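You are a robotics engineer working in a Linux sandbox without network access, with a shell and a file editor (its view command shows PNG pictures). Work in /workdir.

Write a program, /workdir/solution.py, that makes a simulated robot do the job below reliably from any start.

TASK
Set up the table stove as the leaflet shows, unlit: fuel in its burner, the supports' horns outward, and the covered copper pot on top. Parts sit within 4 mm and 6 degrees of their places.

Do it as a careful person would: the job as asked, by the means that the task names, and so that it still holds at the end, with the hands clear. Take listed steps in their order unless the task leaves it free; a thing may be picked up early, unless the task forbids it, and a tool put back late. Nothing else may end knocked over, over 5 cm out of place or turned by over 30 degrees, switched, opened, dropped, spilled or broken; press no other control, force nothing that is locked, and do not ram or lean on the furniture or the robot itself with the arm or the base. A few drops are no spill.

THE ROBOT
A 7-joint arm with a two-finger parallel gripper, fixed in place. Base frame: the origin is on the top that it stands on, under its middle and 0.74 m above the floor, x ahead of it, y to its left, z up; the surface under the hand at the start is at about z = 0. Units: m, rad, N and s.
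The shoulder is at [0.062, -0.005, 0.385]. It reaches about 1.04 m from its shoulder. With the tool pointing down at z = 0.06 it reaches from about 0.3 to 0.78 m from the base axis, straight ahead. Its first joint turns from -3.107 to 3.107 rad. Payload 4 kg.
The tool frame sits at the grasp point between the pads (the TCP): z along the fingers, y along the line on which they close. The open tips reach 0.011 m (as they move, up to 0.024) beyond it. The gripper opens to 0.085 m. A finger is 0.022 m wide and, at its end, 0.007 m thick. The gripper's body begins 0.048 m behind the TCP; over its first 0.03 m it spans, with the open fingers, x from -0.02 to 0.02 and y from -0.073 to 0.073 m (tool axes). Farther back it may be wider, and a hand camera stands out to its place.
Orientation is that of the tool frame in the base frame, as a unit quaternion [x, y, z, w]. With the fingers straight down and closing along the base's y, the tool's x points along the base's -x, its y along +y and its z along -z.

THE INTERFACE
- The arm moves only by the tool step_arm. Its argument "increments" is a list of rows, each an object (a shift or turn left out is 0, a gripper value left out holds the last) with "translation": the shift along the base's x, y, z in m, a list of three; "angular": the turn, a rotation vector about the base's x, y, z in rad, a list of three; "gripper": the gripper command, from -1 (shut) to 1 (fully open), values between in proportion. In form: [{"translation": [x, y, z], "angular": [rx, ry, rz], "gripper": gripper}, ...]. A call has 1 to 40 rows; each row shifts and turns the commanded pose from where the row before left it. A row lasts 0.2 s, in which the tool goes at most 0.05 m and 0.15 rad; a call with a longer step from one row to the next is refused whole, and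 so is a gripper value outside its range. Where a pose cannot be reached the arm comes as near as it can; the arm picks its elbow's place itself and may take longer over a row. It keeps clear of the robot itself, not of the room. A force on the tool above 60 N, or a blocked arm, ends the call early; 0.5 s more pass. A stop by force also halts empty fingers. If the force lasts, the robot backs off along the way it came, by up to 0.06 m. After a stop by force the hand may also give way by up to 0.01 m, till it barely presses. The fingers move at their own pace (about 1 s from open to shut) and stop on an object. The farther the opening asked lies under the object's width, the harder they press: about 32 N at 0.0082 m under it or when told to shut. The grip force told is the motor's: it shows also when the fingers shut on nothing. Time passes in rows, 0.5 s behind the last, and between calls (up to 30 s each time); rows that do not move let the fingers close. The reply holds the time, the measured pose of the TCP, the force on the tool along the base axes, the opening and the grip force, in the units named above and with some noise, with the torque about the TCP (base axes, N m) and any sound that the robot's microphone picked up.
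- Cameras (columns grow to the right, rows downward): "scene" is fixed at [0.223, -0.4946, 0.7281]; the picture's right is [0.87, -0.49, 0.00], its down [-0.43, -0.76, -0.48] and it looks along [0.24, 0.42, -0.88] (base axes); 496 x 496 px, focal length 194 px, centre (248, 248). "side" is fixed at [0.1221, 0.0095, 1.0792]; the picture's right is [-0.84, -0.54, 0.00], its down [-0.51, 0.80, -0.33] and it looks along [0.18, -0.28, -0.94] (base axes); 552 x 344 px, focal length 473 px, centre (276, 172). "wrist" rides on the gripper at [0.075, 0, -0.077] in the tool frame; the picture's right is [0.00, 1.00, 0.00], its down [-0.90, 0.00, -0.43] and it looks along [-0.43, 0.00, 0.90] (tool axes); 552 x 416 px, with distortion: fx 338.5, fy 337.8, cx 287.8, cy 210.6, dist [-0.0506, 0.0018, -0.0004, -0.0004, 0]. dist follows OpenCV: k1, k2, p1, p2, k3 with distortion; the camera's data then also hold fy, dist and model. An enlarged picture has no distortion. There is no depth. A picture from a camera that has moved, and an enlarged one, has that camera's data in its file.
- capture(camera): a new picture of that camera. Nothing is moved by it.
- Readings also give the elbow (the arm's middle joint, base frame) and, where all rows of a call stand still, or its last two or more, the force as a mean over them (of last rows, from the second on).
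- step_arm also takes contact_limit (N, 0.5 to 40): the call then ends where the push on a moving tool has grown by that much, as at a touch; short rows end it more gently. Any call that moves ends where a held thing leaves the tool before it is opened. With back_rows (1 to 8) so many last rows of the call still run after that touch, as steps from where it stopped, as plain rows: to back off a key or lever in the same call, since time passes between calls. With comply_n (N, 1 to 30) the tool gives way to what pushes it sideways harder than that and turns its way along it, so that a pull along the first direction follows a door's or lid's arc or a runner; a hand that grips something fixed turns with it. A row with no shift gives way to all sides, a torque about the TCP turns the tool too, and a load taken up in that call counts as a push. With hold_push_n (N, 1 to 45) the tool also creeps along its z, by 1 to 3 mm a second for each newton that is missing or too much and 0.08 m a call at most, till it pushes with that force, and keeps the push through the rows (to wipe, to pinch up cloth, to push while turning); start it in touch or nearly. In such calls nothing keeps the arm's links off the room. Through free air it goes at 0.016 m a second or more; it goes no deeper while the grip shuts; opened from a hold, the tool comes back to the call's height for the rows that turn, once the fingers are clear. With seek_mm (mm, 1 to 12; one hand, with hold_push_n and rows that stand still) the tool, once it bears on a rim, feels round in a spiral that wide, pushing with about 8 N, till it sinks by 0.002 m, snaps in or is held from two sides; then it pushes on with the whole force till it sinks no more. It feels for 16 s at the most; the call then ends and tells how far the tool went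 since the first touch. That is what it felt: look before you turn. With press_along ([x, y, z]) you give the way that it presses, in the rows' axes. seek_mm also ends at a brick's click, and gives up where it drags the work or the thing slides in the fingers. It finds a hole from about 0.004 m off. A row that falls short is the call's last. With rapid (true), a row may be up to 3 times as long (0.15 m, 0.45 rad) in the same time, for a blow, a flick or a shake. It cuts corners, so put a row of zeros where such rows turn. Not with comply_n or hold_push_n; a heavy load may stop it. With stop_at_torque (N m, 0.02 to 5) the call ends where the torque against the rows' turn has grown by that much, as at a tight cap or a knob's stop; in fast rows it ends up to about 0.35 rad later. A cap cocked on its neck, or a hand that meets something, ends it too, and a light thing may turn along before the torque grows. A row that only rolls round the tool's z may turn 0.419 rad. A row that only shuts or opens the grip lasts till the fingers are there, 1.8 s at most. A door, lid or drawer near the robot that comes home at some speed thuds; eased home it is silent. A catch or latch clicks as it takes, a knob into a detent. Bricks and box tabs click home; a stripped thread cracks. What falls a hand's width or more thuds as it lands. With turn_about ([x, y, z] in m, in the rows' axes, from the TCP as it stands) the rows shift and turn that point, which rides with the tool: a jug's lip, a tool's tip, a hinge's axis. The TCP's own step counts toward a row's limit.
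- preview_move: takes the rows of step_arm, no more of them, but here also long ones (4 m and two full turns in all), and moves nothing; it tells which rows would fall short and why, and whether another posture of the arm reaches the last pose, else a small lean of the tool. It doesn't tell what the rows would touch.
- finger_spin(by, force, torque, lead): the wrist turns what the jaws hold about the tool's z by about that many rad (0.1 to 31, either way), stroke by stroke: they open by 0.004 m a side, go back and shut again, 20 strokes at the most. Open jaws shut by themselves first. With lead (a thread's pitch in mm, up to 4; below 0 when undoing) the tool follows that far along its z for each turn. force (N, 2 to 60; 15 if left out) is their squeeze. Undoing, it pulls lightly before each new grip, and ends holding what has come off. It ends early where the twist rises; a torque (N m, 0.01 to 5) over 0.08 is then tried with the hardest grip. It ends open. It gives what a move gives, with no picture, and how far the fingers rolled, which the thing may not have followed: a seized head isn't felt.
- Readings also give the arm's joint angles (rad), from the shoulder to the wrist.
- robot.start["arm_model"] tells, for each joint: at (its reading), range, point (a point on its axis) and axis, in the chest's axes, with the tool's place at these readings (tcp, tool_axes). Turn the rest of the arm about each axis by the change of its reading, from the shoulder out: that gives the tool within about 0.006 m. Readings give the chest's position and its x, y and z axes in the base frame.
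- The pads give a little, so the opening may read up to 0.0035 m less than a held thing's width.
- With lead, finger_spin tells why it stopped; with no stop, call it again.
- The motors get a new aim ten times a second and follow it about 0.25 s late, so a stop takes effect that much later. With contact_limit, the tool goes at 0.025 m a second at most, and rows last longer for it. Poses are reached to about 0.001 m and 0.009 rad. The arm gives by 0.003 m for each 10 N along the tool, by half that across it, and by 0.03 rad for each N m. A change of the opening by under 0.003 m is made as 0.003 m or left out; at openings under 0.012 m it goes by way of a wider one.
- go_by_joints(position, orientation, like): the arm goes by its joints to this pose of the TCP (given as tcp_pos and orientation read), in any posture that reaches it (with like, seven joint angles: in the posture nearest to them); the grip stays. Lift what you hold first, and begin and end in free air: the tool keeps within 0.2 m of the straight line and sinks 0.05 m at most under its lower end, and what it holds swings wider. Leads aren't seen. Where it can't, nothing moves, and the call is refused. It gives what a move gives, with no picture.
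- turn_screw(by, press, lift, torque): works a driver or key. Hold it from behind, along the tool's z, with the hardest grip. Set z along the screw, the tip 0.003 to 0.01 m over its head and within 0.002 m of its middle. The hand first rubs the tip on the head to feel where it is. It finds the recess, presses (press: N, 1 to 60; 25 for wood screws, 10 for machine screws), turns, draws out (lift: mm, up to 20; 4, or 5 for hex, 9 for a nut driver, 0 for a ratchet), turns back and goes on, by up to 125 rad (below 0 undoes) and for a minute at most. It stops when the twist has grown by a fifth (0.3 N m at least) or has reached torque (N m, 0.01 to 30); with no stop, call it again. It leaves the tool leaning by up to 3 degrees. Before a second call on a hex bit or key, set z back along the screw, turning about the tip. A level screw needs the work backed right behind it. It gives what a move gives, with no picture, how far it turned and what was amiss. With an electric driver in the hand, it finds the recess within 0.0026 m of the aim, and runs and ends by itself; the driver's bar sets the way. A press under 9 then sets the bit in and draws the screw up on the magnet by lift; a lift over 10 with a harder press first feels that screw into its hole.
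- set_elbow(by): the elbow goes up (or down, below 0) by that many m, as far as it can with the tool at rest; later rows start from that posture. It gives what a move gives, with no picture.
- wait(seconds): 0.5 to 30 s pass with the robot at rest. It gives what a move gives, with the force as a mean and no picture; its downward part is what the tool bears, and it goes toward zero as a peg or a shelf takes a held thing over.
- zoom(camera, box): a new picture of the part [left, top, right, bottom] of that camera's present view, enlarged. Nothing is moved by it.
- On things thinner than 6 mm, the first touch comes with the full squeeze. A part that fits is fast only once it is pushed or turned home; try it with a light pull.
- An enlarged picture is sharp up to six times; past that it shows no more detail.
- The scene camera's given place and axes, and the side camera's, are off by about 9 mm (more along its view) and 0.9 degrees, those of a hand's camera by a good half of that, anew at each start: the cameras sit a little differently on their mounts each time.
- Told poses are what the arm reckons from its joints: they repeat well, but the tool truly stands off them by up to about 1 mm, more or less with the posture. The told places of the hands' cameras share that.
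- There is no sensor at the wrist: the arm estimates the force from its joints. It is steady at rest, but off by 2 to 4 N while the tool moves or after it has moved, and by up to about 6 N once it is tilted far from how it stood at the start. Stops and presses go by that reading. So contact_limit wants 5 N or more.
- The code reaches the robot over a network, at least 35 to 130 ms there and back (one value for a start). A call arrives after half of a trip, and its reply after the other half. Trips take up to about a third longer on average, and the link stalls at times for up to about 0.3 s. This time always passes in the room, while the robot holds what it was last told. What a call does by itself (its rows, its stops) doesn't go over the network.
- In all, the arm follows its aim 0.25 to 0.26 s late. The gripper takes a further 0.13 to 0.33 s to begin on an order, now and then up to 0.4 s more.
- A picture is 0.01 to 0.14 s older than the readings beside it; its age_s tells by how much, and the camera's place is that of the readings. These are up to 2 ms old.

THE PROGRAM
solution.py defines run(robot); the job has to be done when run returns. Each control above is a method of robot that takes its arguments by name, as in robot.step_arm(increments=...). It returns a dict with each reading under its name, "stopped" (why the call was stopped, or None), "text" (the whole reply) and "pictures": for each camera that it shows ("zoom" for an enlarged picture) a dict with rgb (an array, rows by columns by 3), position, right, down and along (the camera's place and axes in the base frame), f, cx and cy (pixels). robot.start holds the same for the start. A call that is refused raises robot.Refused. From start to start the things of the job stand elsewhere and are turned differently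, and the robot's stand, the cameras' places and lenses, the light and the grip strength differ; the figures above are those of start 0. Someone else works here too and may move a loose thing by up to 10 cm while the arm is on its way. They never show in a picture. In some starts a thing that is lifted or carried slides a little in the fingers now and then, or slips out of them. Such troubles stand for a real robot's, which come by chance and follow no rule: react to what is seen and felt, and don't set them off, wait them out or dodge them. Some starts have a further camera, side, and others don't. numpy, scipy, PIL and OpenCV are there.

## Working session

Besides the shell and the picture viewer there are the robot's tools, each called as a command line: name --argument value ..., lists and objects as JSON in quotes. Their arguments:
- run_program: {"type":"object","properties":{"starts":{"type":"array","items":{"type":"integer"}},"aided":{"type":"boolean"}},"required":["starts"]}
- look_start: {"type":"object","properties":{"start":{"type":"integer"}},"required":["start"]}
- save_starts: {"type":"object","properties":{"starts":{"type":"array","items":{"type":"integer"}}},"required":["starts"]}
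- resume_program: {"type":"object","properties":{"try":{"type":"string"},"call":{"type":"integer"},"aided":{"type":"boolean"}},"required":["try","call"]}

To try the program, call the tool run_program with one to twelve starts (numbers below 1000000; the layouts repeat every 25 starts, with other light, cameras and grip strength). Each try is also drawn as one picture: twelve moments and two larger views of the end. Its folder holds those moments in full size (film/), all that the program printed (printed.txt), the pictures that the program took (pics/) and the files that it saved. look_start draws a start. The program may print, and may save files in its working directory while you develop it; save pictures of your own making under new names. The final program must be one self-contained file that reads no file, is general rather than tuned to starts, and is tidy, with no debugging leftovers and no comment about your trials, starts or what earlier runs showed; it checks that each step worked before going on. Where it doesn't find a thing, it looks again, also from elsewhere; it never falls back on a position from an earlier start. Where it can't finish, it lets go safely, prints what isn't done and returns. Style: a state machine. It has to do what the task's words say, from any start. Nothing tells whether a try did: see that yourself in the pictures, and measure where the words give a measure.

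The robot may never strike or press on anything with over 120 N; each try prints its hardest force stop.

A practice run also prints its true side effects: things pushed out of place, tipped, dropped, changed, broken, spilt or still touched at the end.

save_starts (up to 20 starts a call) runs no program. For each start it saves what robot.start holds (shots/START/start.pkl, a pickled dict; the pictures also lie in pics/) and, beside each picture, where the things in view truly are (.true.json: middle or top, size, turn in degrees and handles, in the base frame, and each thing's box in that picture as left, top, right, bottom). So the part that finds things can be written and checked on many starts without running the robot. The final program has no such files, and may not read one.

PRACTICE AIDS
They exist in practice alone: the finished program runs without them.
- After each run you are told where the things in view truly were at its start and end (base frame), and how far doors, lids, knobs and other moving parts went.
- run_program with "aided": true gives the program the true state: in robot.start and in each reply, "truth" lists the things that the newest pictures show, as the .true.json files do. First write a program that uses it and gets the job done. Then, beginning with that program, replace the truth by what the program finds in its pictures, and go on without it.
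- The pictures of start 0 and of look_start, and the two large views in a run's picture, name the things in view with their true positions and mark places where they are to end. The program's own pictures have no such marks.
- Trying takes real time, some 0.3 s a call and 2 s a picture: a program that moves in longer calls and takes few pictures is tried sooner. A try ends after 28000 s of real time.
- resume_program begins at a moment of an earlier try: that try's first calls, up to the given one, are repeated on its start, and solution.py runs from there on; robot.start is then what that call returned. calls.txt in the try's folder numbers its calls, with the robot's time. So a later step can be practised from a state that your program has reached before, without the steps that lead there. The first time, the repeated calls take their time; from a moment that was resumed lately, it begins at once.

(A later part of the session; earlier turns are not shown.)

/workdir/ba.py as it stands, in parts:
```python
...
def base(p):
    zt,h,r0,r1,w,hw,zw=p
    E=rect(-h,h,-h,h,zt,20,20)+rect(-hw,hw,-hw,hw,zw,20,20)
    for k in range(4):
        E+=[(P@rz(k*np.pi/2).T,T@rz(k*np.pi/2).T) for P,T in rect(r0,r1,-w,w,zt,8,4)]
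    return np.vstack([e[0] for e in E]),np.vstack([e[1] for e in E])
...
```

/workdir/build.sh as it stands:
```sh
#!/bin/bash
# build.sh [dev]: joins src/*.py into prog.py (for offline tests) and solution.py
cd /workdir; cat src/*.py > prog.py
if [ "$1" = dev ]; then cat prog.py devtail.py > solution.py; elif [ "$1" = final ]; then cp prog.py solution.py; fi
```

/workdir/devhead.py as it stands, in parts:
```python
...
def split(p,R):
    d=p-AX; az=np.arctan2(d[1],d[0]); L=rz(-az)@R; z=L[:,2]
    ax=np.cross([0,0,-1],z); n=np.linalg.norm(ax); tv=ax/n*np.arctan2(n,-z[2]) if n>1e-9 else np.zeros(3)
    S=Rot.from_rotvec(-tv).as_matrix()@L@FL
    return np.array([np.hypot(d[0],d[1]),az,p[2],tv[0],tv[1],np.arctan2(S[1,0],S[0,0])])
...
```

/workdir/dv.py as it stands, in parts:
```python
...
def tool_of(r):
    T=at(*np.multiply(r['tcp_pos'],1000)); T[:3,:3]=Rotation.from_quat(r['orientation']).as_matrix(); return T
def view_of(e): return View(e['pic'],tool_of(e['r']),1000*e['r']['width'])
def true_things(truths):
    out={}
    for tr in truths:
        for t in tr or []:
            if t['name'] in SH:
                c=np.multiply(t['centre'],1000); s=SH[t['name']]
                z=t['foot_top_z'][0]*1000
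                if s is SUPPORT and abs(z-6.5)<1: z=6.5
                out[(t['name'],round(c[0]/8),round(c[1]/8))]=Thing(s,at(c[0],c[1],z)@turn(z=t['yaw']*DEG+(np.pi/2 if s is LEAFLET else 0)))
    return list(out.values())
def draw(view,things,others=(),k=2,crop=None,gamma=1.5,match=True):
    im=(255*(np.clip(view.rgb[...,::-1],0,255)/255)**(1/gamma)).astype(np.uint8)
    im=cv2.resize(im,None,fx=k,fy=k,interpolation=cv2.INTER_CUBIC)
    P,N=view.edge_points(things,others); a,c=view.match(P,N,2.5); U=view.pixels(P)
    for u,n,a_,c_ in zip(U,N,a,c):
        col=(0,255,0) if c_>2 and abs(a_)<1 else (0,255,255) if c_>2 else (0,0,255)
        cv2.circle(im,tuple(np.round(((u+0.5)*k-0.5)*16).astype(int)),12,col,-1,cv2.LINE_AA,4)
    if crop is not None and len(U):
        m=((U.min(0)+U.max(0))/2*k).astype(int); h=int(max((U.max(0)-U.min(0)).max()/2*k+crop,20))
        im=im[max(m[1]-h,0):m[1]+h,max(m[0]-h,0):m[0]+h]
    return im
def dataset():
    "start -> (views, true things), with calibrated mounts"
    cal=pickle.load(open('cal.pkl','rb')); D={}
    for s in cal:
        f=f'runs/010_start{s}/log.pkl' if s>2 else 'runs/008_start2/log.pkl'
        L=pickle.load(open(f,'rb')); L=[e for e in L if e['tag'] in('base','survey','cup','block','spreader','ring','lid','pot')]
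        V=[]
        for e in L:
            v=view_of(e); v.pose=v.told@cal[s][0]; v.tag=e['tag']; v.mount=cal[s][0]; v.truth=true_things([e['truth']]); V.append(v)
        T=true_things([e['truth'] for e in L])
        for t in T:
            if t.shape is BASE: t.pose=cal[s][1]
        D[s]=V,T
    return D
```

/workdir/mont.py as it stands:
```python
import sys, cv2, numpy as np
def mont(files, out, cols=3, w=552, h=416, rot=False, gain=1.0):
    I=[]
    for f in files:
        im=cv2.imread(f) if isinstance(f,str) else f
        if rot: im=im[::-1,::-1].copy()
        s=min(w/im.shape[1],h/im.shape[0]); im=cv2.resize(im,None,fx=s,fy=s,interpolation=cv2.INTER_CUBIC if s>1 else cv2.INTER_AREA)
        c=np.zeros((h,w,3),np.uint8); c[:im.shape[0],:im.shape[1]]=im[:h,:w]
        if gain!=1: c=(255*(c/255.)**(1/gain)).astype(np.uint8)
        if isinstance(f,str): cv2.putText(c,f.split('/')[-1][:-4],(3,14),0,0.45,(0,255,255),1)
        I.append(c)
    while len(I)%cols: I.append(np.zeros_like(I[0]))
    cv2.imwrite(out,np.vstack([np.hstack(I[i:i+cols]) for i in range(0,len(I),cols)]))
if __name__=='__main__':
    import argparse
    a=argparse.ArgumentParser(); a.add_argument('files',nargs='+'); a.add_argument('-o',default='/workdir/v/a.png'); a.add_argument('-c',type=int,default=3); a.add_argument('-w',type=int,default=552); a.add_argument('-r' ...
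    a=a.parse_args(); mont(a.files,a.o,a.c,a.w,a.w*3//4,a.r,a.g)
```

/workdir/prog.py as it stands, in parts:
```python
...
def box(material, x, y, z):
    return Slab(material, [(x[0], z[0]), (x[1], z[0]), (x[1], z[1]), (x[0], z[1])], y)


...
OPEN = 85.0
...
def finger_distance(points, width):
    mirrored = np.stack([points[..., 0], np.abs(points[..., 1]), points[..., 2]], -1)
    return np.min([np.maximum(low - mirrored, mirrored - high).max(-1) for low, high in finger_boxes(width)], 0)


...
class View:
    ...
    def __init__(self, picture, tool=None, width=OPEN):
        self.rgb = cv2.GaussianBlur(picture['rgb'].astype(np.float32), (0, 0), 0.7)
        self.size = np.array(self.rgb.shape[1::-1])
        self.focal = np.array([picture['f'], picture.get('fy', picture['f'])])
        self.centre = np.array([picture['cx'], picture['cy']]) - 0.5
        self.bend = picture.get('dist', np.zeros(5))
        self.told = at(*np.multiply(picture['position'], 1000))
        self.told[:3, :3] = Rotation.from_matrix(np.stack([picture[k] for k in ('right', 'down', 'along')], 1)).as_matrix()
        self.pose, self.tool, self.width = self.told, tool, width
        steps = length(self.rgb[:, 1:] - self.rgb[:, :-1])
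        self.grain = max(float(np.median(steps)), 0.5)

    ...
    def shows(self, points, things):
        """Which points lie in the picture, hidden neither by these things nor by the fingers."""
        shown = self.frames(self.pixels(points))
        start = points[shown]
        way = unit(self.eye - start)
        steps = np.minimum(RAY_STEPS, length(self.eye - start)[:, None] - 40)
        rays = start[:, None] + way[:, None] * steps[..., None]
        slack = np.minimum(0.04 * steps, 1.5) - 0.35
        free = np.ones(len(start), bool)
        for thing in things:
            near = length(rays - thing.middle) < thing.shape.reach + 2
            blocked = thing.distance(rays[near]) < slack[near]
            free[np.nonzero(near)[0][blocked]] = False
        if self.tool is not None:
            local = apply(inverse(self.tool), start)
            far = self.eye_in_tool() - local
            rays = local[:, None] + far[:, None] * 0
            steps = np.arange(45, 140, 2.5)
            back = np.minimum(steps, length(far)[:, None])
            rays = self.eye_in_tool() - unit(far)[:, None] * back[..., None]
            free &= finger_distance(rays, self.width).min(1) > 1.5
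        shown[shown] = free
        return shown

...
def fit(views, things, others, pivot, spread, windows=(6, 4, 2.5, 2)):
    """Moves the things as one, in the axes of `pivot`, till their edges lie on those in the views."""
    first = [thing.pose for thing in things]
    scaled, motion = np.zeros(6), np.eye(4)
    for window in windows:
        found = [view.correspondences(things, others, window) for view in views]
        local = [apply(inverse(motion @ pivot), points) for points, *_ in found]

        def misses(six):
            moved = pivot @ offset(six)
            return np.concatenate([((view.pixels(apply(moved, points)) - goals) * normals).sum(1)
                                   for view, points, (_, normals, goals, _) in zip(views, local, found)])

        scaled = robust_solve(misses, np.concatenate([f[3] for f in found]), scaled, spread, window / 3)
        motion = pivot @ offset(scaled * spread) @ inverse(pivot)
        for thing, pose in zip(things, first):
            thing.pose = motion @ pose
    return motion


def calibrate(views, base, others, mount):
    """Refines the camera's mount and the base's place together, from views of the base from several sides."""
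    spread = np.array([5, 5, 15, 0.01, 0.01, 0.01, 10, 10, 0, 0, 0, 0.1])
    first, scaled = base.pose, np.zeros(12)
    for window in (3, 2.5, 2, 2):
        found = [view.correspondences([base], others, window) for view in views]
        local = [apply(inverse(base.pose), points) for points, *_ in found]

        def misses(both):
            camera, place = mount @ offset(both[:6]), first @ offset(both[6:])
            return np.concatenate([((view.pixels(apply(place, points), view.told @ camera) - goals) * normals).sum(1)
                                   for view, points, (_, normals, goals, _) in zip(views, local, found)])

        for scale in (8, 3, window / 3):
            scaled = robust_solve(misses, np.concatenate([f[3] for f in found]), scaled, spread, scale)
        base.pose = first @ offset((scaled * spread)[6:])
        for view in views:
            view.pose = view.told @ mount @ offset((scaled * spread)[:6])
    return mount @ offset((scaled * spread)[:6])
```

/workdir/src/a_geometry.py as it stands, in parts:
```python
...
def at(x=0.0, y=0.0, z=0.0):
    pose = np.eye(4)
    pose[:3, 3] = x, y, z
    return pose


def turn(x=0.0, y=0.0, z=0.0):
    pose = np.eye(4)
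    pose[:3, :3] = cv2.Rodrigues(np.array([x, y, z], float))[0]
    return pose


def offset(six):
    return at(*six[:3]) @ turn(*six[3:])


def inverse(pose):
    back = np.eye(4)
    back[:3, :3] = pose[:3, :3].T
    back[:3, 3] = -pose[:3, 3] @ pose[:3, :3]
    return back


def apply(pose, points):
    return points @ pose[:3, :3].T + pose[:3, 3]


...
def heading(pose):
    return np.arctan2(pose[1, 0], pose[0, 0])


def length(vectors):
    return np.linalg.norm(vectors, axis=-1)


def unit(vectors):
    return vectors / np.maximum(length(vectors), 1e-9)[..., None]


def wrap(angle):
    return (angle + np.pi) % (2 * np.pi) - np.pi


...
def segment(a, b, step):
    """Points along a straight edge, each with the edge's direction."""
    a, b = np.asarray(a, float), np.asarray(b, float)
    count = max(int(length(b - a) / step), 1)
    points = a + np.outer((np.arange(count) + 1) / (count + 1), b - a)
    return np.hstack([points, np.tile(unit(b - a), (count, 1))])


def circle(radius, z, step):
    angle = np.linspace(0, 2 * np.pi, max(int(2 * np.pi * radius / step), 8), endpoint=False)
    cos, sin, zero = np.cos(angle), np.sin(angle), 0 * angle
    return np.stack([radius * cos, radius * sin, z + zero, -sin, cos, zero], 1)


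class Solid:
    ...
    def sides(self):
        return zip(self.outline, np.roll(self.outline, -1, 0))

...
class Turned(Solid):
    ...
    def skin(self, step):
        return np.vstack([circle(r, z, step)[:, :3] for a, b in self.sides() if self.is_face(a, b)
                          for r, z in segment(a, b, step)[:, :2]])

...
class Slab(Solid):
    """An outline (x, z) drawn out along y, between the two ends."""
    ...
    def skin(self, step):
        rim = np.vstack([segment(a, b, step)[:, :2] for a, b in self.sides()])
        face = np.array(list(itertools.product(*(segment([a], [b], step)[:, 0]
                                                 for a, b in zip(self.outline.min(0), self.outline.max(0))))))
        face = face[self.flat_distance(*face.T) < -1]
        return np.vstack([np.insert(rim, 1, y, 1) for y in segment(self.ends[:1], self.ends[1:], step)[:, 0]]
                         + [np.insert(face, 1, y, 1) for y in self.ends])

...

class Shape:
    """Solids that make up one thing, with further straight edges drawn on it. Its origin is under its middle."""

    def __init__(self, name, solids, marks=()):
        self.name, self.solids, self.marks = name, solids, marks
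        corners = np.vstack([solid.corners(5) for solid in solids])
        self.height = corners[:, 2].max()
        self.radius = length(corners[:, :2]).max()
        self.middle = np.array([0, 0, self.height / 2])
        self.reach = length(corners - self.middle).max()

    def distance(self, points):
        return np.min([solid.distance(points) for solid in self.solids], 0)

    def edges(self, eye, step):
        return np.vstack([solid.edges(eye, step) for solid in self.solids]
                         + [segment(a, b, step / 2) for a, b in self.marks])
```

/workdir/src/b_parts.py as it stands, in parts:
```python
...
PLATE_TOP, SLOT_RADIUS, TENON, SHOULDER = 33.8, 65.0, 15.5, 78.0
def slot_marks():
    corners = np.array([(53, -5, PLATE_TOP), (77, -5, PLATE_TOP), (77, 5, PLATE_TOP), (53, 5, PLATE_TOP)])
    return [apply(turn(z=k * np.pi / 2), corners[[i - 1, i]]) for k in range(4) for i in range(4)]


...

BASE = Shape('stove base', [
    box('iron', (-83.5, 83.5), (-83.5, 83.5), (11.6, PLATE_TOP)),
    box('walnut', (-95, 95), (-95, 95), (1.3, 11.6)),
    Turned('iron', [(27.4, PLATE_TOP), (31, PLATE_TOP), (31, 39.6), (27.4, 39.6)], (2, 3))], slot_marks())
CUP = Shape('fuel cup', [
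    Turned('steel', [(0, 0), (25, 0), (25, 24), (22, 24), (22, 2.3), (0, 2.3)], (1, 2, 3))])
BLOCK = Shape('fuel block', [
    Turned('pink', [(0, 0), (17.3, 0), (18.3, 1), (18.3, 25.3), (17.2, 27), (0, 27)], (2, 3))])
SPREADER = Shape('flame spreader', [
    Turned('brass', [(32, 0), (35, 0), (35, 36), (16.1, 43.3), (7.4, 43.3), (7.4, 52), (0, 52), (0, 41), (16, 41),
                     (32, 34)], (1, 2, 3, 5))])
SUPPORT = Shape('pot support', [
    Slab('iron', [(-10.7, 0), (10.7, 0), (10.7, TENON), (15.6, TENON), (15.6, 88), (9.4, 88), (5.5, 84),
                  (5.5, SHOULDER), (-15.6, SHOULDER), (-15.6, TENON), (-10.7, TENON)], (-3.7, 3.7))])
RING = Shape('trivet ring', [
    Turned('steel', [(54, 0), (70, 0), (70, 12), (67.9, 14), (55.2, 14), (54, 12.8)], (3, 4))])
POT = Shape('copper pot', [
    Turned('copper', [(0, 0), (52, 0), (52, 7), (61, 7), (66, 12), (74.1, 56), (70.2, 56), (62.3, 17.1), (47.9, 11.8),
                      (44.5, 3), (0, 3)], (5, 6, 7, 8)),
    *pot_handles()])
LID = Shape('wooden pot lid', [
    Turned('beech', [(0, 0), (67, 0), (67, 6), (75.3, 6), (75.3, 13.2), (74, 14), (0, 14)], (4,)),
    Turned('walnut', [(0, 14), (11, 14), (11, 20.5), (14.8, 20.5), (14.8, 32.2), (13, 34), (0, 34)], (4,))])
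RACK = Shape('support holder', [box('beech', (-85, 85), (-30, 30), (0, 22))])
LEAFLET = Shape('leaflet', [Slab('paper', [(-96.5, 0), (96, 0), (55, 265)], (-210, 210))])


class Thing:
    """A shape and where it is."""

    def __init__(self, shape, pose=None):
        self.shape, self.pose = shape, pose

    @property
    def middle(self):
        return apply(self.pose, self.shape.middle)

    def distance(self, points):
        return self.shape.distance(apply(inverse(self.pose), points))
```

View /workdir/v/a.png

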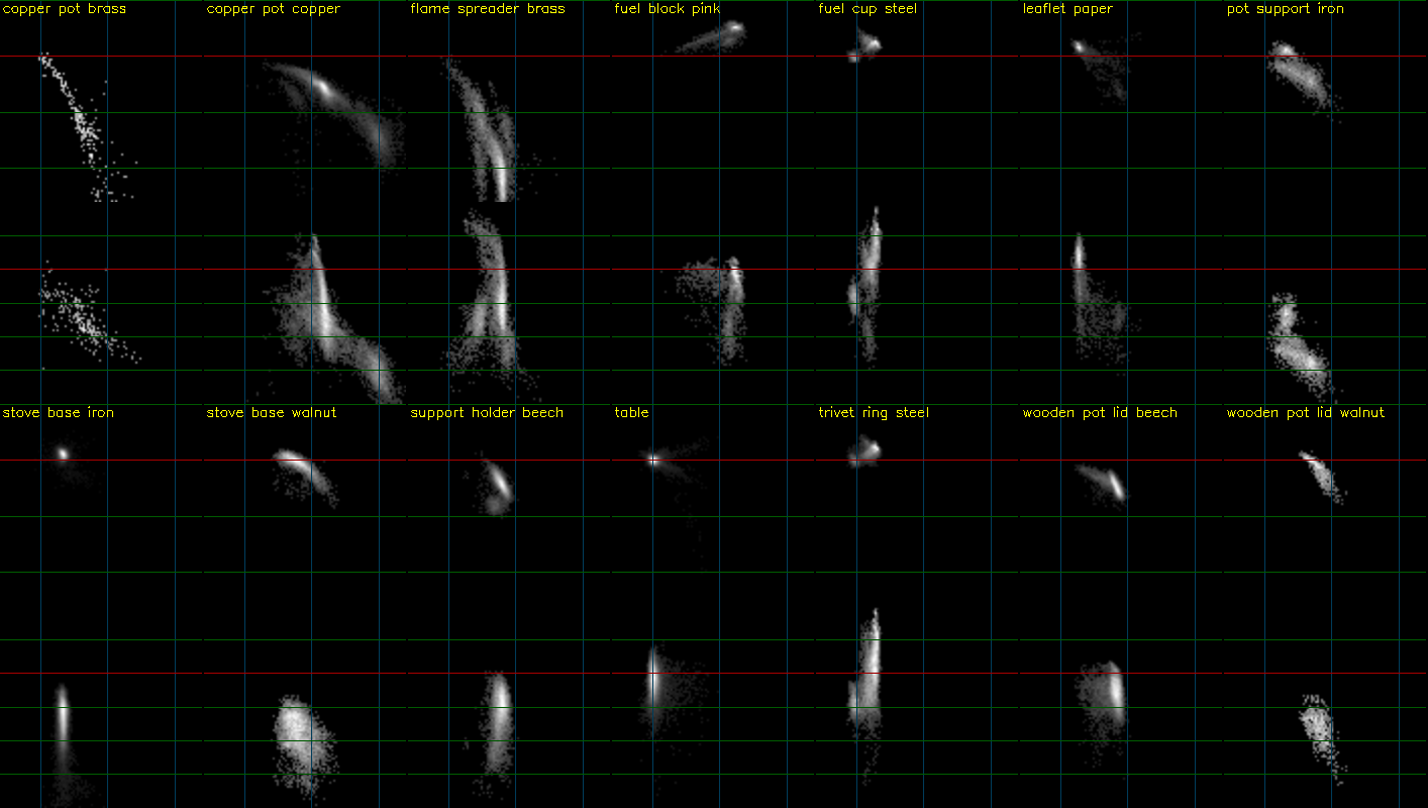

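```bash
cd /workdir; python3 - <<'E'
s=open('src/a_geometry.py').read()
a=s.index('class Shape')
s=s[:a]+'''class Shape:
    """Solids that make up one thing, with further straight edges drawn on it. Its origin is under its middle.

    It looks the same again after a turn by `period` about its z; a round shape has the period 0.
    """

    def __init__(self, name, period, solids, marks=()):
        self.name, self.period, self.solids, self.marks = name, period, solids, marks
        self.material = solids[0].material
        self.corners = np.vstack([solid.corners(6) for solid in solids])
        self.height = self.corners[:, 2].max()
        self.radius = length(self.corners[:, :2]).max()
        self.middle = np.array([0, 0, self.height / 2])
        self.reach = length(self.corners - self.middle).max()
        self.skins = [(solid.material, solid.skin(self.reach / 8)) for solid in solids]

    def distance(self, points):
        return np.min([solid.distance(points) for solid in self.solids], 0)

    def edges(self, eye, step):
        return np.vstack([solid.edges(eye, step) for solid in self.solids]
                         + [segment(a, b, step) for a, b in self.marks])
'''
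s=s.replace('''    """Points along a straight edge, each with the edge's direction."""''','''    """Points along a straight edge, each with the piece of the edge that it stands for."""''')
s=s.replace("np.tile(unit(b - a), (count, 1))","np.tile((b - a) / (count + 1), (count, 1))")
s=s.replace("""    return np.stack([radius * cos, radius * sin, z + zero, -sin, cos, zero], 1)""","""    arc = 2 * np.pi * radius / len(angle)
    return np.stack([radius * cos, radius * sin, z + zero, -arc * sin, arc * cos, zero], 1)""")
open('src/a_geometry.py','w').write(s)
s=open('src/b_parts.py').read()
for n,p in (('stove base','np.pi / 2'),('fuel cup',0),('fuel block',0),('flame spreader',0),('pot support','2 * np.pi'),('trivet ring',0),('copper pot','np.pi'),('wooden pot lid',0),('support holder','np.pi'),('leaflet','2 * np.pi')):
    s=s.replace(f"Shape('{n}', [",f"Shape('{n}', {p}, [")
s=s.replace("Slab('paper'","Slab('steel'").replace("'steel'","'white'")
open('src/b_parts.py','w').write(s)
E
cat > src/d_vision.py <<'E'


# ---------------------------------------------------------------- pictures

# Each material's shades as (middle, spread) of log(red / green), log(blue / green) and log(green), less the table's.
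SHADES = {
    'table': [((0.0, 0.0, -0.1), (0.06, 0.07, 0.9))],
    'white': [((0.13, 0.10, 0.2), (0.06, 0.08, 0.75))],
    'iron': [((0.17, 0.04, -0.8), (0.07, 0.09, 0.6)), ((0.24, -0.14, -1.35), (0.15, 0.17, 0.45))],
    'pink': [((0.57, 0.22, -0.3), (0.2, 0.15, 1.2))],
    'brass': [((0.33, -1.0, -0.4), (0.2, 0.6, 1.4))],
    'copper': [((0.59, -0.29, -0.5), (0.13, 0.15, 1.1)), ((0.9, -0.6, -1.35), (0.3, 0.3, 0.8))],
    'beech': [((0.40, -0.23, -0.4), (0.09, 0.14, 0.8))],
    'walnut': [((0.41, -0.05, -0.85), (0.16, 0.16, 0.55))],
}
RAY_STEPS = np.concatenate([np.arange(1, 40, 1.5), 40 * 1.05 ** np.arange(44)])


def shades_of(rgb):
    logs = np.log(rgb + 4)
    return np.stack([logs[..., 0] - logs[..., 1], logs[..., 2] - logs[..., 1], logs[..., 1]], -1)


def table_shade(rgb):
    """The shade of the green table top, the commonest green in the picture."""
    shades = shades_of(cv2.blur(rgb.astype(np.float32), (5, 5)))[::2, ::2].reshape(-1, 3)
    shades = shades[(shades[:, 0] < -0.06) & (shades[:, 1] < 0) & (shades[:, 2] > 3.8)]
    if len(shades) < 500:
        return None
    middle = np.median(shades, 0)
    for _ in range(3):
        middle = np.median(shades[np.argsort(length(shades[:, :2] - middle[:2]))[:len(shades) // 2]], 0)
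    return middle.astype(np.float32)


class View:
    """One picture, with the camera's pose and, for the hand's camera, the fingers' place at that time."""

    def __init__(self, picture, table, mount=np.eye(4), tool=None, width=OPEN):
        self.rgb = cv2.GaussianBlur(picture['rgb'].astype(np.float32), (0, 0), 0.7)
        self.size = np.array(self.rgb.shape[1::-1])
        self.focal = np.array([picture['f'], picture.get('fy', picture['f'])])
        self.centre = np.array([picture['cx'], picture['cy']]) - 0.5
        self.bend = picture.get('dist', np.zeros(5))
        axes = np.stack([picture[name] for name in ('right', 'down', 'along')], 1)
        self.told = at(*np.multiply(picture['position'], 1000)) @ turn(*Rotation.from_matrix(axes).as_rotvec())
        self.pose, self.tool, self.width, self.table = self.told @ mount, tool, width, table
        self.grain = max(float(np.median(length(self.rgb[:, 1:] - self.rgb[:, :-1]))), 1.1)
        self.maps = {}

    @property
    def eye(self):
        return self.pose[:3, 3]

    def pixels(self, points, pose=None):
        seen = apply(inverse(self.pose if pose is None else pose), points)
        depth = np.maximum(seen[..., 2], 1)
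        x, y = np.clip(seen[..., 0] / depth, -1.6, 1.6), np.clip(seen[..., 1] / depth, -1.6, 1.6)
        k1, k2, p1, p2, _ = self.bend
        square = x * x + y * y
        gain = 1 + square * (k1 + k2 * square) + 2 * (p2 * x + p1 * y)
        return np.stack([x * gain + p2 * square, y * gain + p1 * square], -1) * self.focal + self.centre

    def frames(self, pixels):
        return ((pixels >= 3) & (pixels < self.size - 4)).all(-1)

    def pixel_size(self, point):
        return length(point - self.eye) / self.focal[0]

    def shows(self, points, things):
        """Which points lie in the picture, hidden neither by these things nor by the fingers."""
        shown = self.frames(self.pixels(points))
        start = points[shown]
        way, far = unit(self.eye - start), length(self.eye - start)
        free = np.ones(len(start), bool)
        for thing in things:
            foot = np.clip(((thing.middle - start) * way).sum(1), 0, far)
            near = np.flatnonzero(free & (length(start + foot[:, None] * way - thing.middle) < thing.shape.reach + 2))
            steps = RAY_STEPS[RAY_STEPS < foot[near].max(initial=0) + thing.shape.reach]
            steps = np.minimum(steps, far[near, None] - 40)
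            gaps = thing.distance(start[near, None] + way[near, None] * steps[..., None])
            free[near] = (gaps > np.minimum(0.04 * steps, 1.5) - 0.35).all(1)
        if self.tool is not None:
            steps = np.minimum(np.arange(45, 140, 3), far[:, None])
            rays = apply(inverse(self.tool), self.eye - way[:, None] * steps[..., None])
            free &= finger_distance(rays, self.width).min(1, initial=np.inf) > 1.5
        shown[shown] = free
        return shown

    def sample(self, image, pixels):
        pixels = pixels.astype(np.float32)
        if not pixels.size:
            return np.zeros(pixels.shape[:-1] + image.shape[2:])
        return cv2.remap(image, pixels[..., 0], pixels[..., 1], cv2.INTER_LINEAR, borderMode=cv2.BORDER_REPLICATE)

    def likeness(self, material):
        """How much each pixel looks like the material, from 0 to 1."""
        if material not in self.maps:
            shades = shades_of(cv2.GaussianBlur(self.rgb, (0, 0), 0.8)) - self.table
            apart = np.min([(((shades - np.float32(middle)) / np.float32(spread)) ** 2).sum(-1)
                            for middle, spread in SHADES[material]], 0)
            self.maps[material] = 1 / (1 + np.minimum(apart, 100) ** 3)
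        return self.maps[material]

    def edginess(self, slack):
        """How clear an edge lies within `slack` pixels of each pixel, for eight directions laid side by side."""
        if slack not in self.maps:
            across, down = (cv2.Sobel(self.rgb, -1, dx, dy, scale=1 / 8) for dx, dy in ((1, 0), (0, 1)))
            slopes = np.array([length(across * np.float32(np.cos(a)) + down * np.float32(np.sin(a)))
                               for a in np.arange(8) * np.pi / 8])
            clear = np.maximum(slopes - 1.5 * np.roll(slopes, 4, 0), 0) / (slopes + 2 * self.grain)
            spread = np.ones((slack + 1, slack + 1), np.uint8)
            self.maps[slack] = np.hstack([cv2.GaussianBlur(cv2.dilate(layer, spread), (0, 0), slack / 2) for layer in clear])
        return self.maps[slack]

    def edge_points(self, things, others=()):
        """Visible points on the things' edges: their places, their normals in the picture and their weights."""
        found = []
        for thing in things:
            spacing = 5 * max(1, thing.shape.radius / 60)
            edges = thing.shape.edges(apply(inverse(thing.pose), self.eye), spacing * self.pixel_size(thing.middle))
            found.append(np.hstack([apply(thing.pose, edges[:, :3]), edges[:, 3:] @ thing.pose[:3, :3].T]))
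        edges = np.vstack(found)
        edges = edges[self.shows(edges[:, :3], [*things, *others])]
        along = self.pixels(edges[:, :3] + edges[:, 3:] / 2) - self.pixels(edges[:, :3] - edges[:, 3:] / 2)
        return edges[:, :3], unit(along)[:, ::-1] * [1, -1], np.minimum(length(along) / 5, 1)

    def match(self, points, normals, window):
        """For each edge point the likeliest edge in the picture along its normal: how far off, and how surely one."""
        steps = np.arange(-window - 1, window + 1.01, 0.5)
        line = self.pixels(points)[:, None] + steps[:, None] * normals[:, None]
        along = (normals[:, ::-1] * [1, -1])[:, None]
        profile = sum(self.sample(self.rgb, line + k * along) for k in (-2, -1, 0, 1, 2)) / 5
        slope = length(profile[:, 2:] - profile[:, :-2])
        before, here, after, steps = slope[:, :-2], slope[:, 1:-1], slope[:, 2:], steps[2:-2]
        appeal = np.sqrt(here) * np.exp(-0.5 * (steps / (0.6 * window)) ** 2) * ((here > before) & (here >= after))
        best = np.arange(len(points)), appeal.argmax(1)
        fraction = (before[best] - after[best]) / np.minimum(before[best] - 2 * here[best] + after[best], -1e-6)
        sureness = np.clip(here[best] / self.grain / 2 - 0.5, 0, 1) * (appeal[best] > 0)
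        return steps[best[1]] + 0.25 * np.clip(fraction, -1, 1), sureness

    def correspondences(self, things, others, window):
        points, normals, weights = self.edge_points(things, others)
        away, sureness = self.match(points, normals, window)
        return points, normals, self.pixels(points) + away[:, None] * normals, weights * sureness

    def patches(self, thing, others):
        """Visible points on a thing's faces, by material, and on the ground close round it."""
        groups = [(material, apply(thing.pose, skin)) for material, skin in thing.shape.skins]
        groups = [(material, points[thing.distance(points + 2 * unit(self.eye - points)) > 1]) for material, points in groups]
        corners = apply(thing.pose, thing.shape.corners[::max(len(thing.shape.corners) // 60, 1)])
        ground = corners + unit((corners - thing.middle) * [1, 1, 0]) * max(5, thing.shape.reach / 8)
        ground[:, 2] = corners[:, 2].min() + 0.5
        groups.append((None, ground))
        shown = self.shows(np.vstack([points for _, points in groups]), [thing, *others])
        shown = np.split(shown, np.cumsum([len(points) for _, points in groups]))
        return [(material, points[mask]) for (material, points), mask in zip(groups, shown)]

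    def colour_match(self, thing, others, shifts=np.zeros((1, 3))):
        """For each shift of the thing: how far its faces have their colour, and how far the ground round it has, too."""
        *faces, (_, ground) = self.patches(thing, others)
        inside = np.hstack([self.sample(self.likeness(material), self.pixels(points + shifts[:, None]))
                            for material, points in faces])
        outside = self.sample(self.likeness(thing.shape.material), self.pixels(ground + shifts[:, None]))
        return inside.sum(1) / (inside.shape[1] + 3), outside.sum(1) / (outside.shape[1] + 3)

    def edge_match(self, things, others):
        """The share of the things' visible edges that the picture has, and how long these edges are in pixels."""
        points, normals, weights = self.edge_points(things, others)
        away, sureness = self.match(points, normals, 2.5)
        return (weights * sureness / (1 + (away / 1.2) ** 4)).sum() / (weights.sum() + 3), 5 * weights.sum()

    def share_in_sight(self, thing, others):
        corners = apply(thing.pose, thing.shape.corners[::max(len(thing.shape.corners) // 60, 1)])
        return self.shows(corners + [0, 0, 1], others).mean()


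# ---------------------------------------------------------------- fitting shapes to pictures

def robust_solve(misses, weights, start, spread, scale):
    """The parameters, in units of their expected `spread` about zero, that make the misses (pixels) small."""
    spread, scaled = np.asarray(spread, float), np.array(start, float)
    free = np.flatnonzero(spread)
    for _ in range(4):
        miss = misses(scaled * spread)
        slopes = np.stack([(misses((scaled + 1e-3 * np.eye(len(spread))[k]) * spread) - miss) / 1e-3 for k in free], 1)
        trust = weights / (1 + (miss / scale) ** 2) ** 2 / (4 * scale ** 2)
        scaled[free] -= np.linalg.solve(slopes.T @ (slopes * trust[:, None]) + np.eye(len(free)),
                                        slopes.T @ (miss * trust) + scaled[free])
    return scaled


def fit(views, things, others, pivot, spread, windows=(6, 4, 2.5, 2)):
    """Moves the things as one, in the axes of `pivot`, till their edges lie on those in the views."""
    first = [thing.pose for thing in things]
    scaled, motion = np.zeros(6), np.eye(4)
    for window in windows:
        found = [view.correspondences(things, others, window) for view in views]
        local = [apply(inverse(motion @ pivot), points) for points, *_ in found]

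        def misses(six):
            moved = pivot @ offset(six)
            return np.concatenate([((view.pixels(apply(moved, points)) - goals) * normals).sum(1)
                                   for view, points, (_, normals, goals, _) in zip(views, local, found)])

        scaled = robust_solve(misses, np.concatenate([f[3] for f in found]), scaled, spread, window / 3)
        motion = pivot @ offset(scaled * spread) @ inverse(pivot)
        for thing, pose in zip(things, first):
            thing.pose = motion @ pose
    return motion


def calibrate(views, base, others, mount):
    """Refines the camera's mount and the base's place together, from views of the base from several sides."""
    spread = np.array([5, 5, 15, 0.01, 0.01, 0.01, 10, 10, 0, 0, 0, 0.1])
    first, scaled = base.pose, np.zeros(12)
    for window in (3, 2.5, 2, 2):
        found = [view.correspondences([base], others, window) for view in views]
        local = [apply(inverse(base.pose), points) for points, *_ in found]

        def misses(both):
            camera, place = mount @ offset(both[:6]), first @ offset(both[6:])
            return np.concatenate([((view.pixels(apply(place, points), view.told @ camera) - goals) * normals).sum(1)
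                                   for view, points, (_, normals, goals, _) in zip(views, local, found)])

        for scale in (8, 3, window / 3):
            scaled = robust_solve(misses, np.concatenate([f[3] for f in found]), scaled, spread, scale)
        base.pose = first @ offset((scaled * spread)[6:])
        for view in views:
            view.pose = view.told @ mount @ offset((scaled * spread)[:6])
    return mount @ offset((scaled * spread)[:6])


def square_grid(half, step):
    steps = np.arange(-int(half / step), int(half / step) + 1) * step
    return np.stack(np.broadcast_arrays(steps[:, None], steps, 0.0), -1)


def candidates(view, thing, centre, reach, count):
    """The spots within reach of the centre where a patch of the thing's colour and size lies, best first."""
    shape, cell = thing.shape, max(thing.shape.reach / 12, 3)
    faces = apply(thing.pose, shape.skins[0][1]) - thing.middle * [1, 1, 0]
    faces = faces[thing.distance(faces + thing.middle * [1, 1, 0] + [0, 0, 2]) > 1]
    radii = length(square_grid(1.25 * shape.reach + 2 * cell, cell))
    inner = np.histogram(length(faces[:, :2]), np.arange(0, radii.max() + 2 * cell, cell))[0]
    inner = cv2.blur((inner / (np.arange(len(inner)) + 0.5))[(radii / cell).astype(int)], (2, 2))
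    outer = 1.0 * ((inner < 0.05 * inner.max()) & (radii < 1.25 * length(faces[:, :2]).max() + 2 * cell))
    spots = square_grid(reach + shape.reach, cell) + [*centre[:2], faces[:, 2].mean()]
    pixels = view.pixels(spots)
    colour = np.where(view.frames(pixels), view.sample(view.likeness(shape.material), pixels), 0.2)
    appeal = cv2.filter2D(colour, -1, inner / inner.sum() - outer / outer.sum())
    appeal[length(spots[..., :2] - centre[:2]) > reach] = 0
    found = []
    while len(found) < count and appeal.max() > 0.15:
        found.append(spots[np.unravel_index(appeal.argmax(), appeal.shape)] * [1, 1, 0])
        appeal[length(spots[..., :2] - found[-1][:2]) < 0.7 * shape.reach] = 0
    return found


def guesses(view, thing, others, spot, leeway, count):
    """The likeliest turns and places of a thing that rests as it does now, within `leeway` of the spot."""
    shape = thing.shape
    step = max(shape.reach / 12, 1.5 * view.pixel_size(spot))
    shifts = square_grid(leeway, step).reshape(-1, 3)
    edginess = view.edginess(2 if step < 3 * view.pixel_size(spot) else 4)
    period = shape.period if abs(thing.pose[2, 2]) > 0.99 else 2 * np.pi
    turns = np.arange(0, period + 1e-6, 1.5 * step / shape.reach)
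    found = []
    for angle in turns:
        trial = Thing(shape, at(*spot) @ turn(z=angle) @ at(*-thing.middle[:2]) @ thing.pose)
        points, normals, weights = view.edge_points([trial], others)
        layer = np.round(np.arctan2(normals[:, 1], normals[:, 0]) / (np.pi / 8)) % 8
        pixels = view.pixels(points + shifts[:, None])
        edges = view.sample(edginess, pixels + layer[:, None] * [view.size[0], 0]) * view.frames(pixels)
        inside, outside = view.colour_match(trial, others, shifts)
        scores = edges @ weights / (weights.sum() + 3) + inside - outside
        found.append((scores.max(), angle, at(*shifts[scores.argmax()]) @ trial.pose))
    best = []
    for _, angle, pose in sorted(found, key=lambda entry: -entry[0]):
        if len(best) < count and all(abs(wrap((angle - other) * 2 * np.pi / period)) > 1 for other, _ in best):
            best.append((angle, pose))
    return [pose for _, pose in best]


def settle(view, thing, others, leeway=6.0):
    """Slides and turns a resting thing onto its edges in the view. Tells how well it then matches, from 0 to 1."""
    widest = np.clip(leeway / view.pixel_size(thing.middle), 3, 14)
    turning = 0 if thing.shape.period == 0 and abs(thing.pose[2, 2]) > 0.99 else leeway / thing.shape.reach
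    fit([view], [thing], others, at(*thing.middle), [leeway, leeway, 0, 0, 0, turning], np.geomspace(widest, 2, 4))
    return agreement(view, thing, others)


def agreement(view, thing, others):
    edges, _ = view.edge_match([thing], others)
    inside, _ = view.colour_match(thing, others)
    return edges * min(1.5 * inside[0], 1) * min(view.share_in_sight(thing, others) / 0.6, 1)


def detect(view, shape, rests, others, centre, reach):
    """Looks for a shape in one of its resting poses. Gives the best match: how good it is, and the thing."""
    best = 0, None
    for rest in rests:
        for spot in candidates(view, Thing(shape, rest), centre, reach, 3):
            for pose in guesses(view, Thing(shape, rest), others, spot, 0.4 * shape.reach, 2):
                thing = Thing(shape, pose)
                quality = settle(view, thing, others, max(shape.reach / 12, 3))
                if quality > best[0]:
                    best = quality, thing
            if best[0] > 0.7:
                break
    return best
E
python3 - <<'E'
s=open('/workdir/dv.py').read()
s=s.replace("def view_of(e): return View(e['pic'],tool_of(e['r']),1000*e['r']['width'])","def view_of(e,table=None,mount=np.eye(4)): return View(e['pic'],table,mount,tool_of(e['r']),1000*e['r']['width'])")
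s=s.replace("P,N=view.edge_points(things,others); a,c=view.match(P,N,2.5)","P,N,_=view.edge_points(things,others); a,c=view.match(P,N,2.5); c=c*4")
s=s.replace("        V=[]\n","        V=[]; table=table_shade(L[0]['pic']['rgb'])\n").replace("v=view_of(e); v.pose","v=view_of(e,table); v.pose")
open('/workdir/dv.py','w').write(s)
E
./build.sh; cat > t.py <<'E'
from dv import *
D=dataset()
for shape in (BASE,CUP,BLOCK,SPREADER,RING,POT,LID,RACK):
    t0=time.time(); good=[]; bad=[]; miss=[]; n=0
    for s,(V,T) in D.items():
        if s==2 or s%2: continue
        t=[x for x in T if x.shape is shape][0]; b=[x for x in T if x.shape is BASE][0]
        for i,v in enumerate(V[1:6]):
            q,f=detect(v,shape,[np.eye(4)],[],b.middle,600); n+=1
            vis=v.share_in_sight(t,[])
            ok=f is not None and length(f.middle-t.middle)<5 and (not shape.period or abs(wrap((heading(f.pose)-heading(t.pose))*2*np.pi/shape.period))<.3)
            if ok: good.append(q)
            else:
                if q>0.3: bad.append((s,i+1,round(float(q),2),int(length(f.middle-t.middle))))
                if vis>.7: miss.append((s,i+1,round(float(vis),2)))
    print(shape.name,'%.2fs'%((time.time()-t0)/n),'good',np.sort(good),'\n  bad',bad,'miss',miss,flush=True)
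E
time python3 t.py
```

```text
stove base 0.27s good [0.72 0.84 0.86 0.86 0.87 0.87 0.87 0.87 0.87 0.87 0.88 0.9  0.91 0.91 0.91 0.92 0.92 0.92 0.93 0.93 0.93 0.93 0.95 0.95 0.96 0.97 0.97 0.98 0.98] 
  bad [(30, 1, 0.52, 7)] miss []
fuel cup 0.13s good [0.3  0.33 0.57 0.58 0.62 0.62 0.65 0.65 0.68 0.68 0.69 0.72 0.76 0.77 0.78 0.78 0.8  0.82] 
  bad [(26, 5, 0.36, 382), (28, 3, 0.46, 456), (28, 4, 0.39, 368), (30, 4, 0.34, 470), (32, 2, 0.31, 367), (36, 3, 0.35, 427), (36, 4, 0.35, 408), (36, 5, 0.34, 16)] miss [(26, 5, 1.0), (28, 3, 0.8), (32, 2, 1.0)]
fuel block 0.06s good [0.49 0.72 0.75 0.76 0.76 0.76 0.77 0.78 0.79 0.79 0.8  0.81 0.81 0.81 0.82 0.82 0.84 0.85 0.86 0.86 0.86 0.87 0.87 0.91] 
  bad [(26, 2, 0.57, 598)] miss []
flame spreader 0.05s good [0.61 0.71 0.83 0.83 0.83 0.85 0.86 0.87 0.89 0.89 0.89 0.91 0.91 0.91 0.91 0.92 0.92 0.93 0.93 0.95] 
  bad [(28, 1, 0.33, 13)] miss []
trivet ring 0.04s good [0.26 0.29 0.35 0.46 0.49 0.52 0.6  0.65 0.77 0.86 0.89 0.9  0.91 0.91 0.93 0.93 0.94 0.95 0.96] 
  bad [(26, 1, 0.38, 454), (30, 1, 0.33, 578), (30, 4, 0.33, 512), (34, 1, 0.38, 544)] miss []
copper pot 0.20s good [0.33 0.6  0.63 0.7  0.74 0.74 0.75 0.77 0.79 0.81 0.83] 
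  bad [(30, 1, 0.55, 5), (32, 3, 0.63, 5)] miss [(30, 1, 1.0), (32, 3, 0.77)]
wooden pot lid 0.04s good [0.21 0.28 0.29 0.44 0.64 0.84 0.86 0.86 0.88 0.9  0.9  0.91] 
  bad [] miss []
support holder 0.27s good [0.5  0.58 0.61 0.65 0.79] 
  bad [(26, 3, 0.37, 622), (28, 2, 0.65, 9), (28, 3, 0.34, 644), (30, 2, 0.58, 7), (32, 1, 0.68, 5), (32, 3, 0.33, 665), (34, 1, 0.57, 8), (34, 3, 0.49, 638), (36, 1, 0.59, 8), (36, 3, 0.47, 618)] miss [(26, 3, 1.0), (28, 2, 1.0), (30, 1, 1.0), (30, 2, 1.0), (32, 1, 1.0), (34, 1, 1.0)]
real	0m34.407s
user	0m33.318s
sys	0m1.036s
```

```bash
cd /workdir; python3 - <<'E'
s=open('src/b_parts.py').read()
a=s.index("SUPPORT = Shape"); b=s.index("RING = Shape")
s=s[:a]+'''SUPPORT = Shape('pot support', 2 * np.pi, [
    Slab('iron', [(-10.7, 0), (10.7, 0), (10.7, TENON), (15.6, TENON), (15.6, 88), (9.4, 88), (5.5, 84), (5.5, SHOULDER),
                  (-15.6, SHOULDER), (-15.6, TENON), (-10.7, TENON)], (-3.7, 3.7))])
'''+s[b:]
a=s.index("RACK = Shape"); b=s.index("LEAFLET = Shape")
s=s[:a]+s[b:]
s=s.replace('''

class Thing:''','''
RACK_SLOTS, RACK_FLOOR = (-63, -21, 21, 63), 6.5


def rack_with(slots):
    """The holder with supports in these of its slots, horns toward its x."""
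    support = SUPPORT.solids[0]
    return Shape('support holder', 2 * np.pi, [box('beech', (-30, 30), (-85, 85), (0.7, 22))] + [
        Slab('iron', support.outline + (0, RACK_FLOOR), np.add(support.ends, y)) for y in slots])


class Thing:''')
open('src/b_parts.py','w').write(s)
s=open('dv.py').read()
s=s.replace("SH={","RACK=rack_with(()); FULL=rack_with(RACK_SLOTS)\nSH={").replace("if s is LEAFLET else 0","if s in (LEAFLET,RACK) else 0")
open('dv.py','w').write(s)
E
./build.sh; cat > t.py <<'E'
from dv import *
D=dataset(); ims=[]
for s,i,shape in ((26,5,CUP),(32,2,CUP),(28,3,CUP),(30,1,POT)):
    V,T=D[s]; v=V[i]; t=[x for x in T if x.shape is shape][0]; b=[x for x in T if x.shape is BASE][0]
    c=candidates(v,Thing(shape,np.eye(4)),b.middle,600,8); print([int(length(x[:2]-t.middle[:2])) for x in c], agreement(v,t,[]),v.edge_match([t],[]),v.colour_match(t,[]))
    ims.append(draw(v,[t],k=4,crop=60)); 
    L=v.likeness(shape.material); v.rgb=np.dstack([L*255]*3); ims.append(draw(v,[t],k=4,crop=60,gamma=1))
mont(ims,'v/a.png',4,260,260)
E
time python3 t.py
```

```text
[378, 366, 420, 373, 387, 401, 418, 400] 0.03608323052032452 (np.float64(0.7999526965627645), np.float64(276.77090737682823)) (array([0.03], dtype=float32), array([0.], dtype=float32))
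[366, 306, 222, 118, 168, 282, 190, 244] 0.31555234232567386 (np.float64(0.7043941536681193), np.float64(198.08205567284284)) (array([0.3], dtype=float32), array([0.04], dtype=float32))
[455, 393, 669, 545, 375, 470, 363, 499] 0.05172508658883747 (np.float64(0.7692964616468982), np.float64(136.75299051189677)) (array([0.04], dtype=float32), array([0.], dtype=float32))
[5] 0.7087007280027853 (np.float64(0.7600878396981324), np.float64(696.7782992789275)) (array([0.62], dtype=float32), array([0.], dtype=float32))
real	0m2.395s
user	0m2.236s
sys	0m0.411s
```

View /workdir/v/a.png

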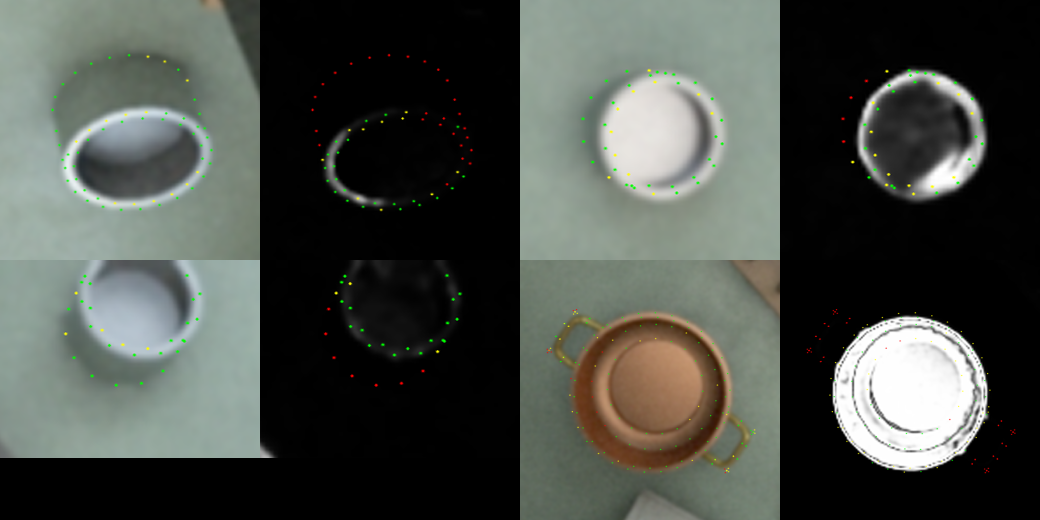

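```bash
cd /workdir; python3 - <<'E'
s=open('src/b_parts.py').read()
s=s.replace("Slab('white'","Slab('paper'").replace("'white'","'steel'")
open('src/b_parts.py','w').write(s)
s=open('src/d_vision.py').read()
s=s.replace("""    'white': [((0.13, 0.10, 0.2), (0.06, 0.08, 0.75))],""","""    'paper': [((0.14, 0.08, 0.2), (0.07, 0.09, 0.7))],
    'steel': [((0.14, 0.11, 0.1), (0.09, 0.11, 1.2)), ((0.06, 0.17, 0.1), (0.07, 0.1, 1.1))],""")
s=s.replace("((0.9, -0.6, -1.35), (0.3, 0.3, 0.8))]","((0.85, -0.55, -1.3), (0.33, 0.35, 0.9))]")
open('src/d_vision.py','w').write(s)
E
./build.sh; cat > t.py <<'E'
from dv import *
D=dataset()
for shape in (LEAFLET,CUP,BLOCK,RING,FULL):
    t0=time.time(); good=[]; bad=[]; miss=[]; n=0
    for s,(V,T) in D.items():
        if s==2: continue
        t=[x for x in T if x.shape.name==shape.name][0]; b=[x for x in T if x.shape is BASE][0]; t=Thing(shape,t.pose)
        O=[x for x in T if x.shape in (LEAFLET,BASE) and x.shape is not shape]
        for i,v in enumerate(V[1:4]):
            q,f=detect(v,shape,[np.eye(4)],O,b.middle,600 if shape is not LEAFLET else 500); n+=1
            vis=v.share_in_sight(t,[])
            ok=f is not None and length(f.middle-t.middle)<8+8*(shape is LEAFLET) and (not shape.period or abs(wrap((heading(f.pose)-heading(t.pose))*2*np.pi/shape.period))<.3)
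            if ok: good.append(q)
            else:
                if q>0.3: bad.append((s,i+1,round(float(q),2),int(length(f.middle-t.middle))))
                if vis>.7: miss.append((s,i+1,round(float(vis),2)))
    print(shape.name,'%.2fs'%((time.time()-t0)/n),'good',np.sort(good),'\n  bad',bad,'miss',miss,flush=True)
E
time python3 t.py
```

```text
leaflet 0.37s good [0.15 0.51 0.59 0.6  0.6  0.67 0.7  0.74 0.76 0.77 0.79 0.82 0.82 0.88] 
  bad [(27, 1, 0.44, 834), (30, 2, 0.38, 46), (30, 3, 0.39, 31), (31, 3, 0.4, 44), (34, 2, 0.66, 63), (35, 1, 0.51, 820), (35, 2, 0.31, 17), (35, 3, 0.57, 17), (36, 2, 0.43, 24), (36, 3, 0.43, 23)] miss [(30, 2, 0.84), (34, 2, 0.82)]
fuel cup 0.13s good [0.66 0.67 0.68 0.69 0.69 0.69 0.69 0.7  0.72 0.72 0.72 0.72 0.72 0.73 0.74 0.74 0.74 0.74 0.76 0.76 0.76 0.77 0.77 0.78 0.78 0.78 0.79 0.8  0.81 0.82 0.82 0.83 0.85] 
  bad [] miss []
fuel block 0.07s good [0.3  0.49 0.72 0.75 0.75 0.76 0.76 0.76 0.76 0.77 0.78 0.79 0.79 0.79 0.79 0.8  0.8  0.8  0.8  0.8  0.81 0.81 0.82 0.82 0.82 0.82 0.82 0.82 0.83 0.83 0.84] 
  bad [] miss []
trivet ring 0.05s good [0.27 0.29 0.31 0.47 0.52 0.79 0.84 0.89 0.9  0.9  0.9  0.9  0.91 0.91 0.91 0.92 0.93 0.93 0.93 0.93 0.94 0.94 0.94 0.95 0.95 0.95 0.95 0.95 0.95 0.95 0.96 0.96] 
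  bad [] miss []
support holder 1.58s good [0.65 0.69 0.8  0.82 0.82 0.84 0.84 0.84 0.85 0.85 0.86 0.86 0.87 0.87 0.87 0.89 0.89 0.89 0.93] 
  bad [(25, 3, 0.56, 42), (26, 1, 0.6, 1), (26, 3, 0.8, 8), (27, 3, 0.31, 641), (28, 1, 0.44, 8), (29, 2, 0.58, 42), (29, 3, 0.31, 611), (31, 3, 0.32, 728), (34, 3, 0.3, 672), (36, 1, 0.54, 12)] miss [(25, 3, 0.85), (26, 1, 0.9), (26, 3, 1.0), (28, 1, 0.98), (29, 2, 0.72), (30, 1, 1.0)]
real	1m21.401s
user	1m20.513s
sys	0m0.986s
```

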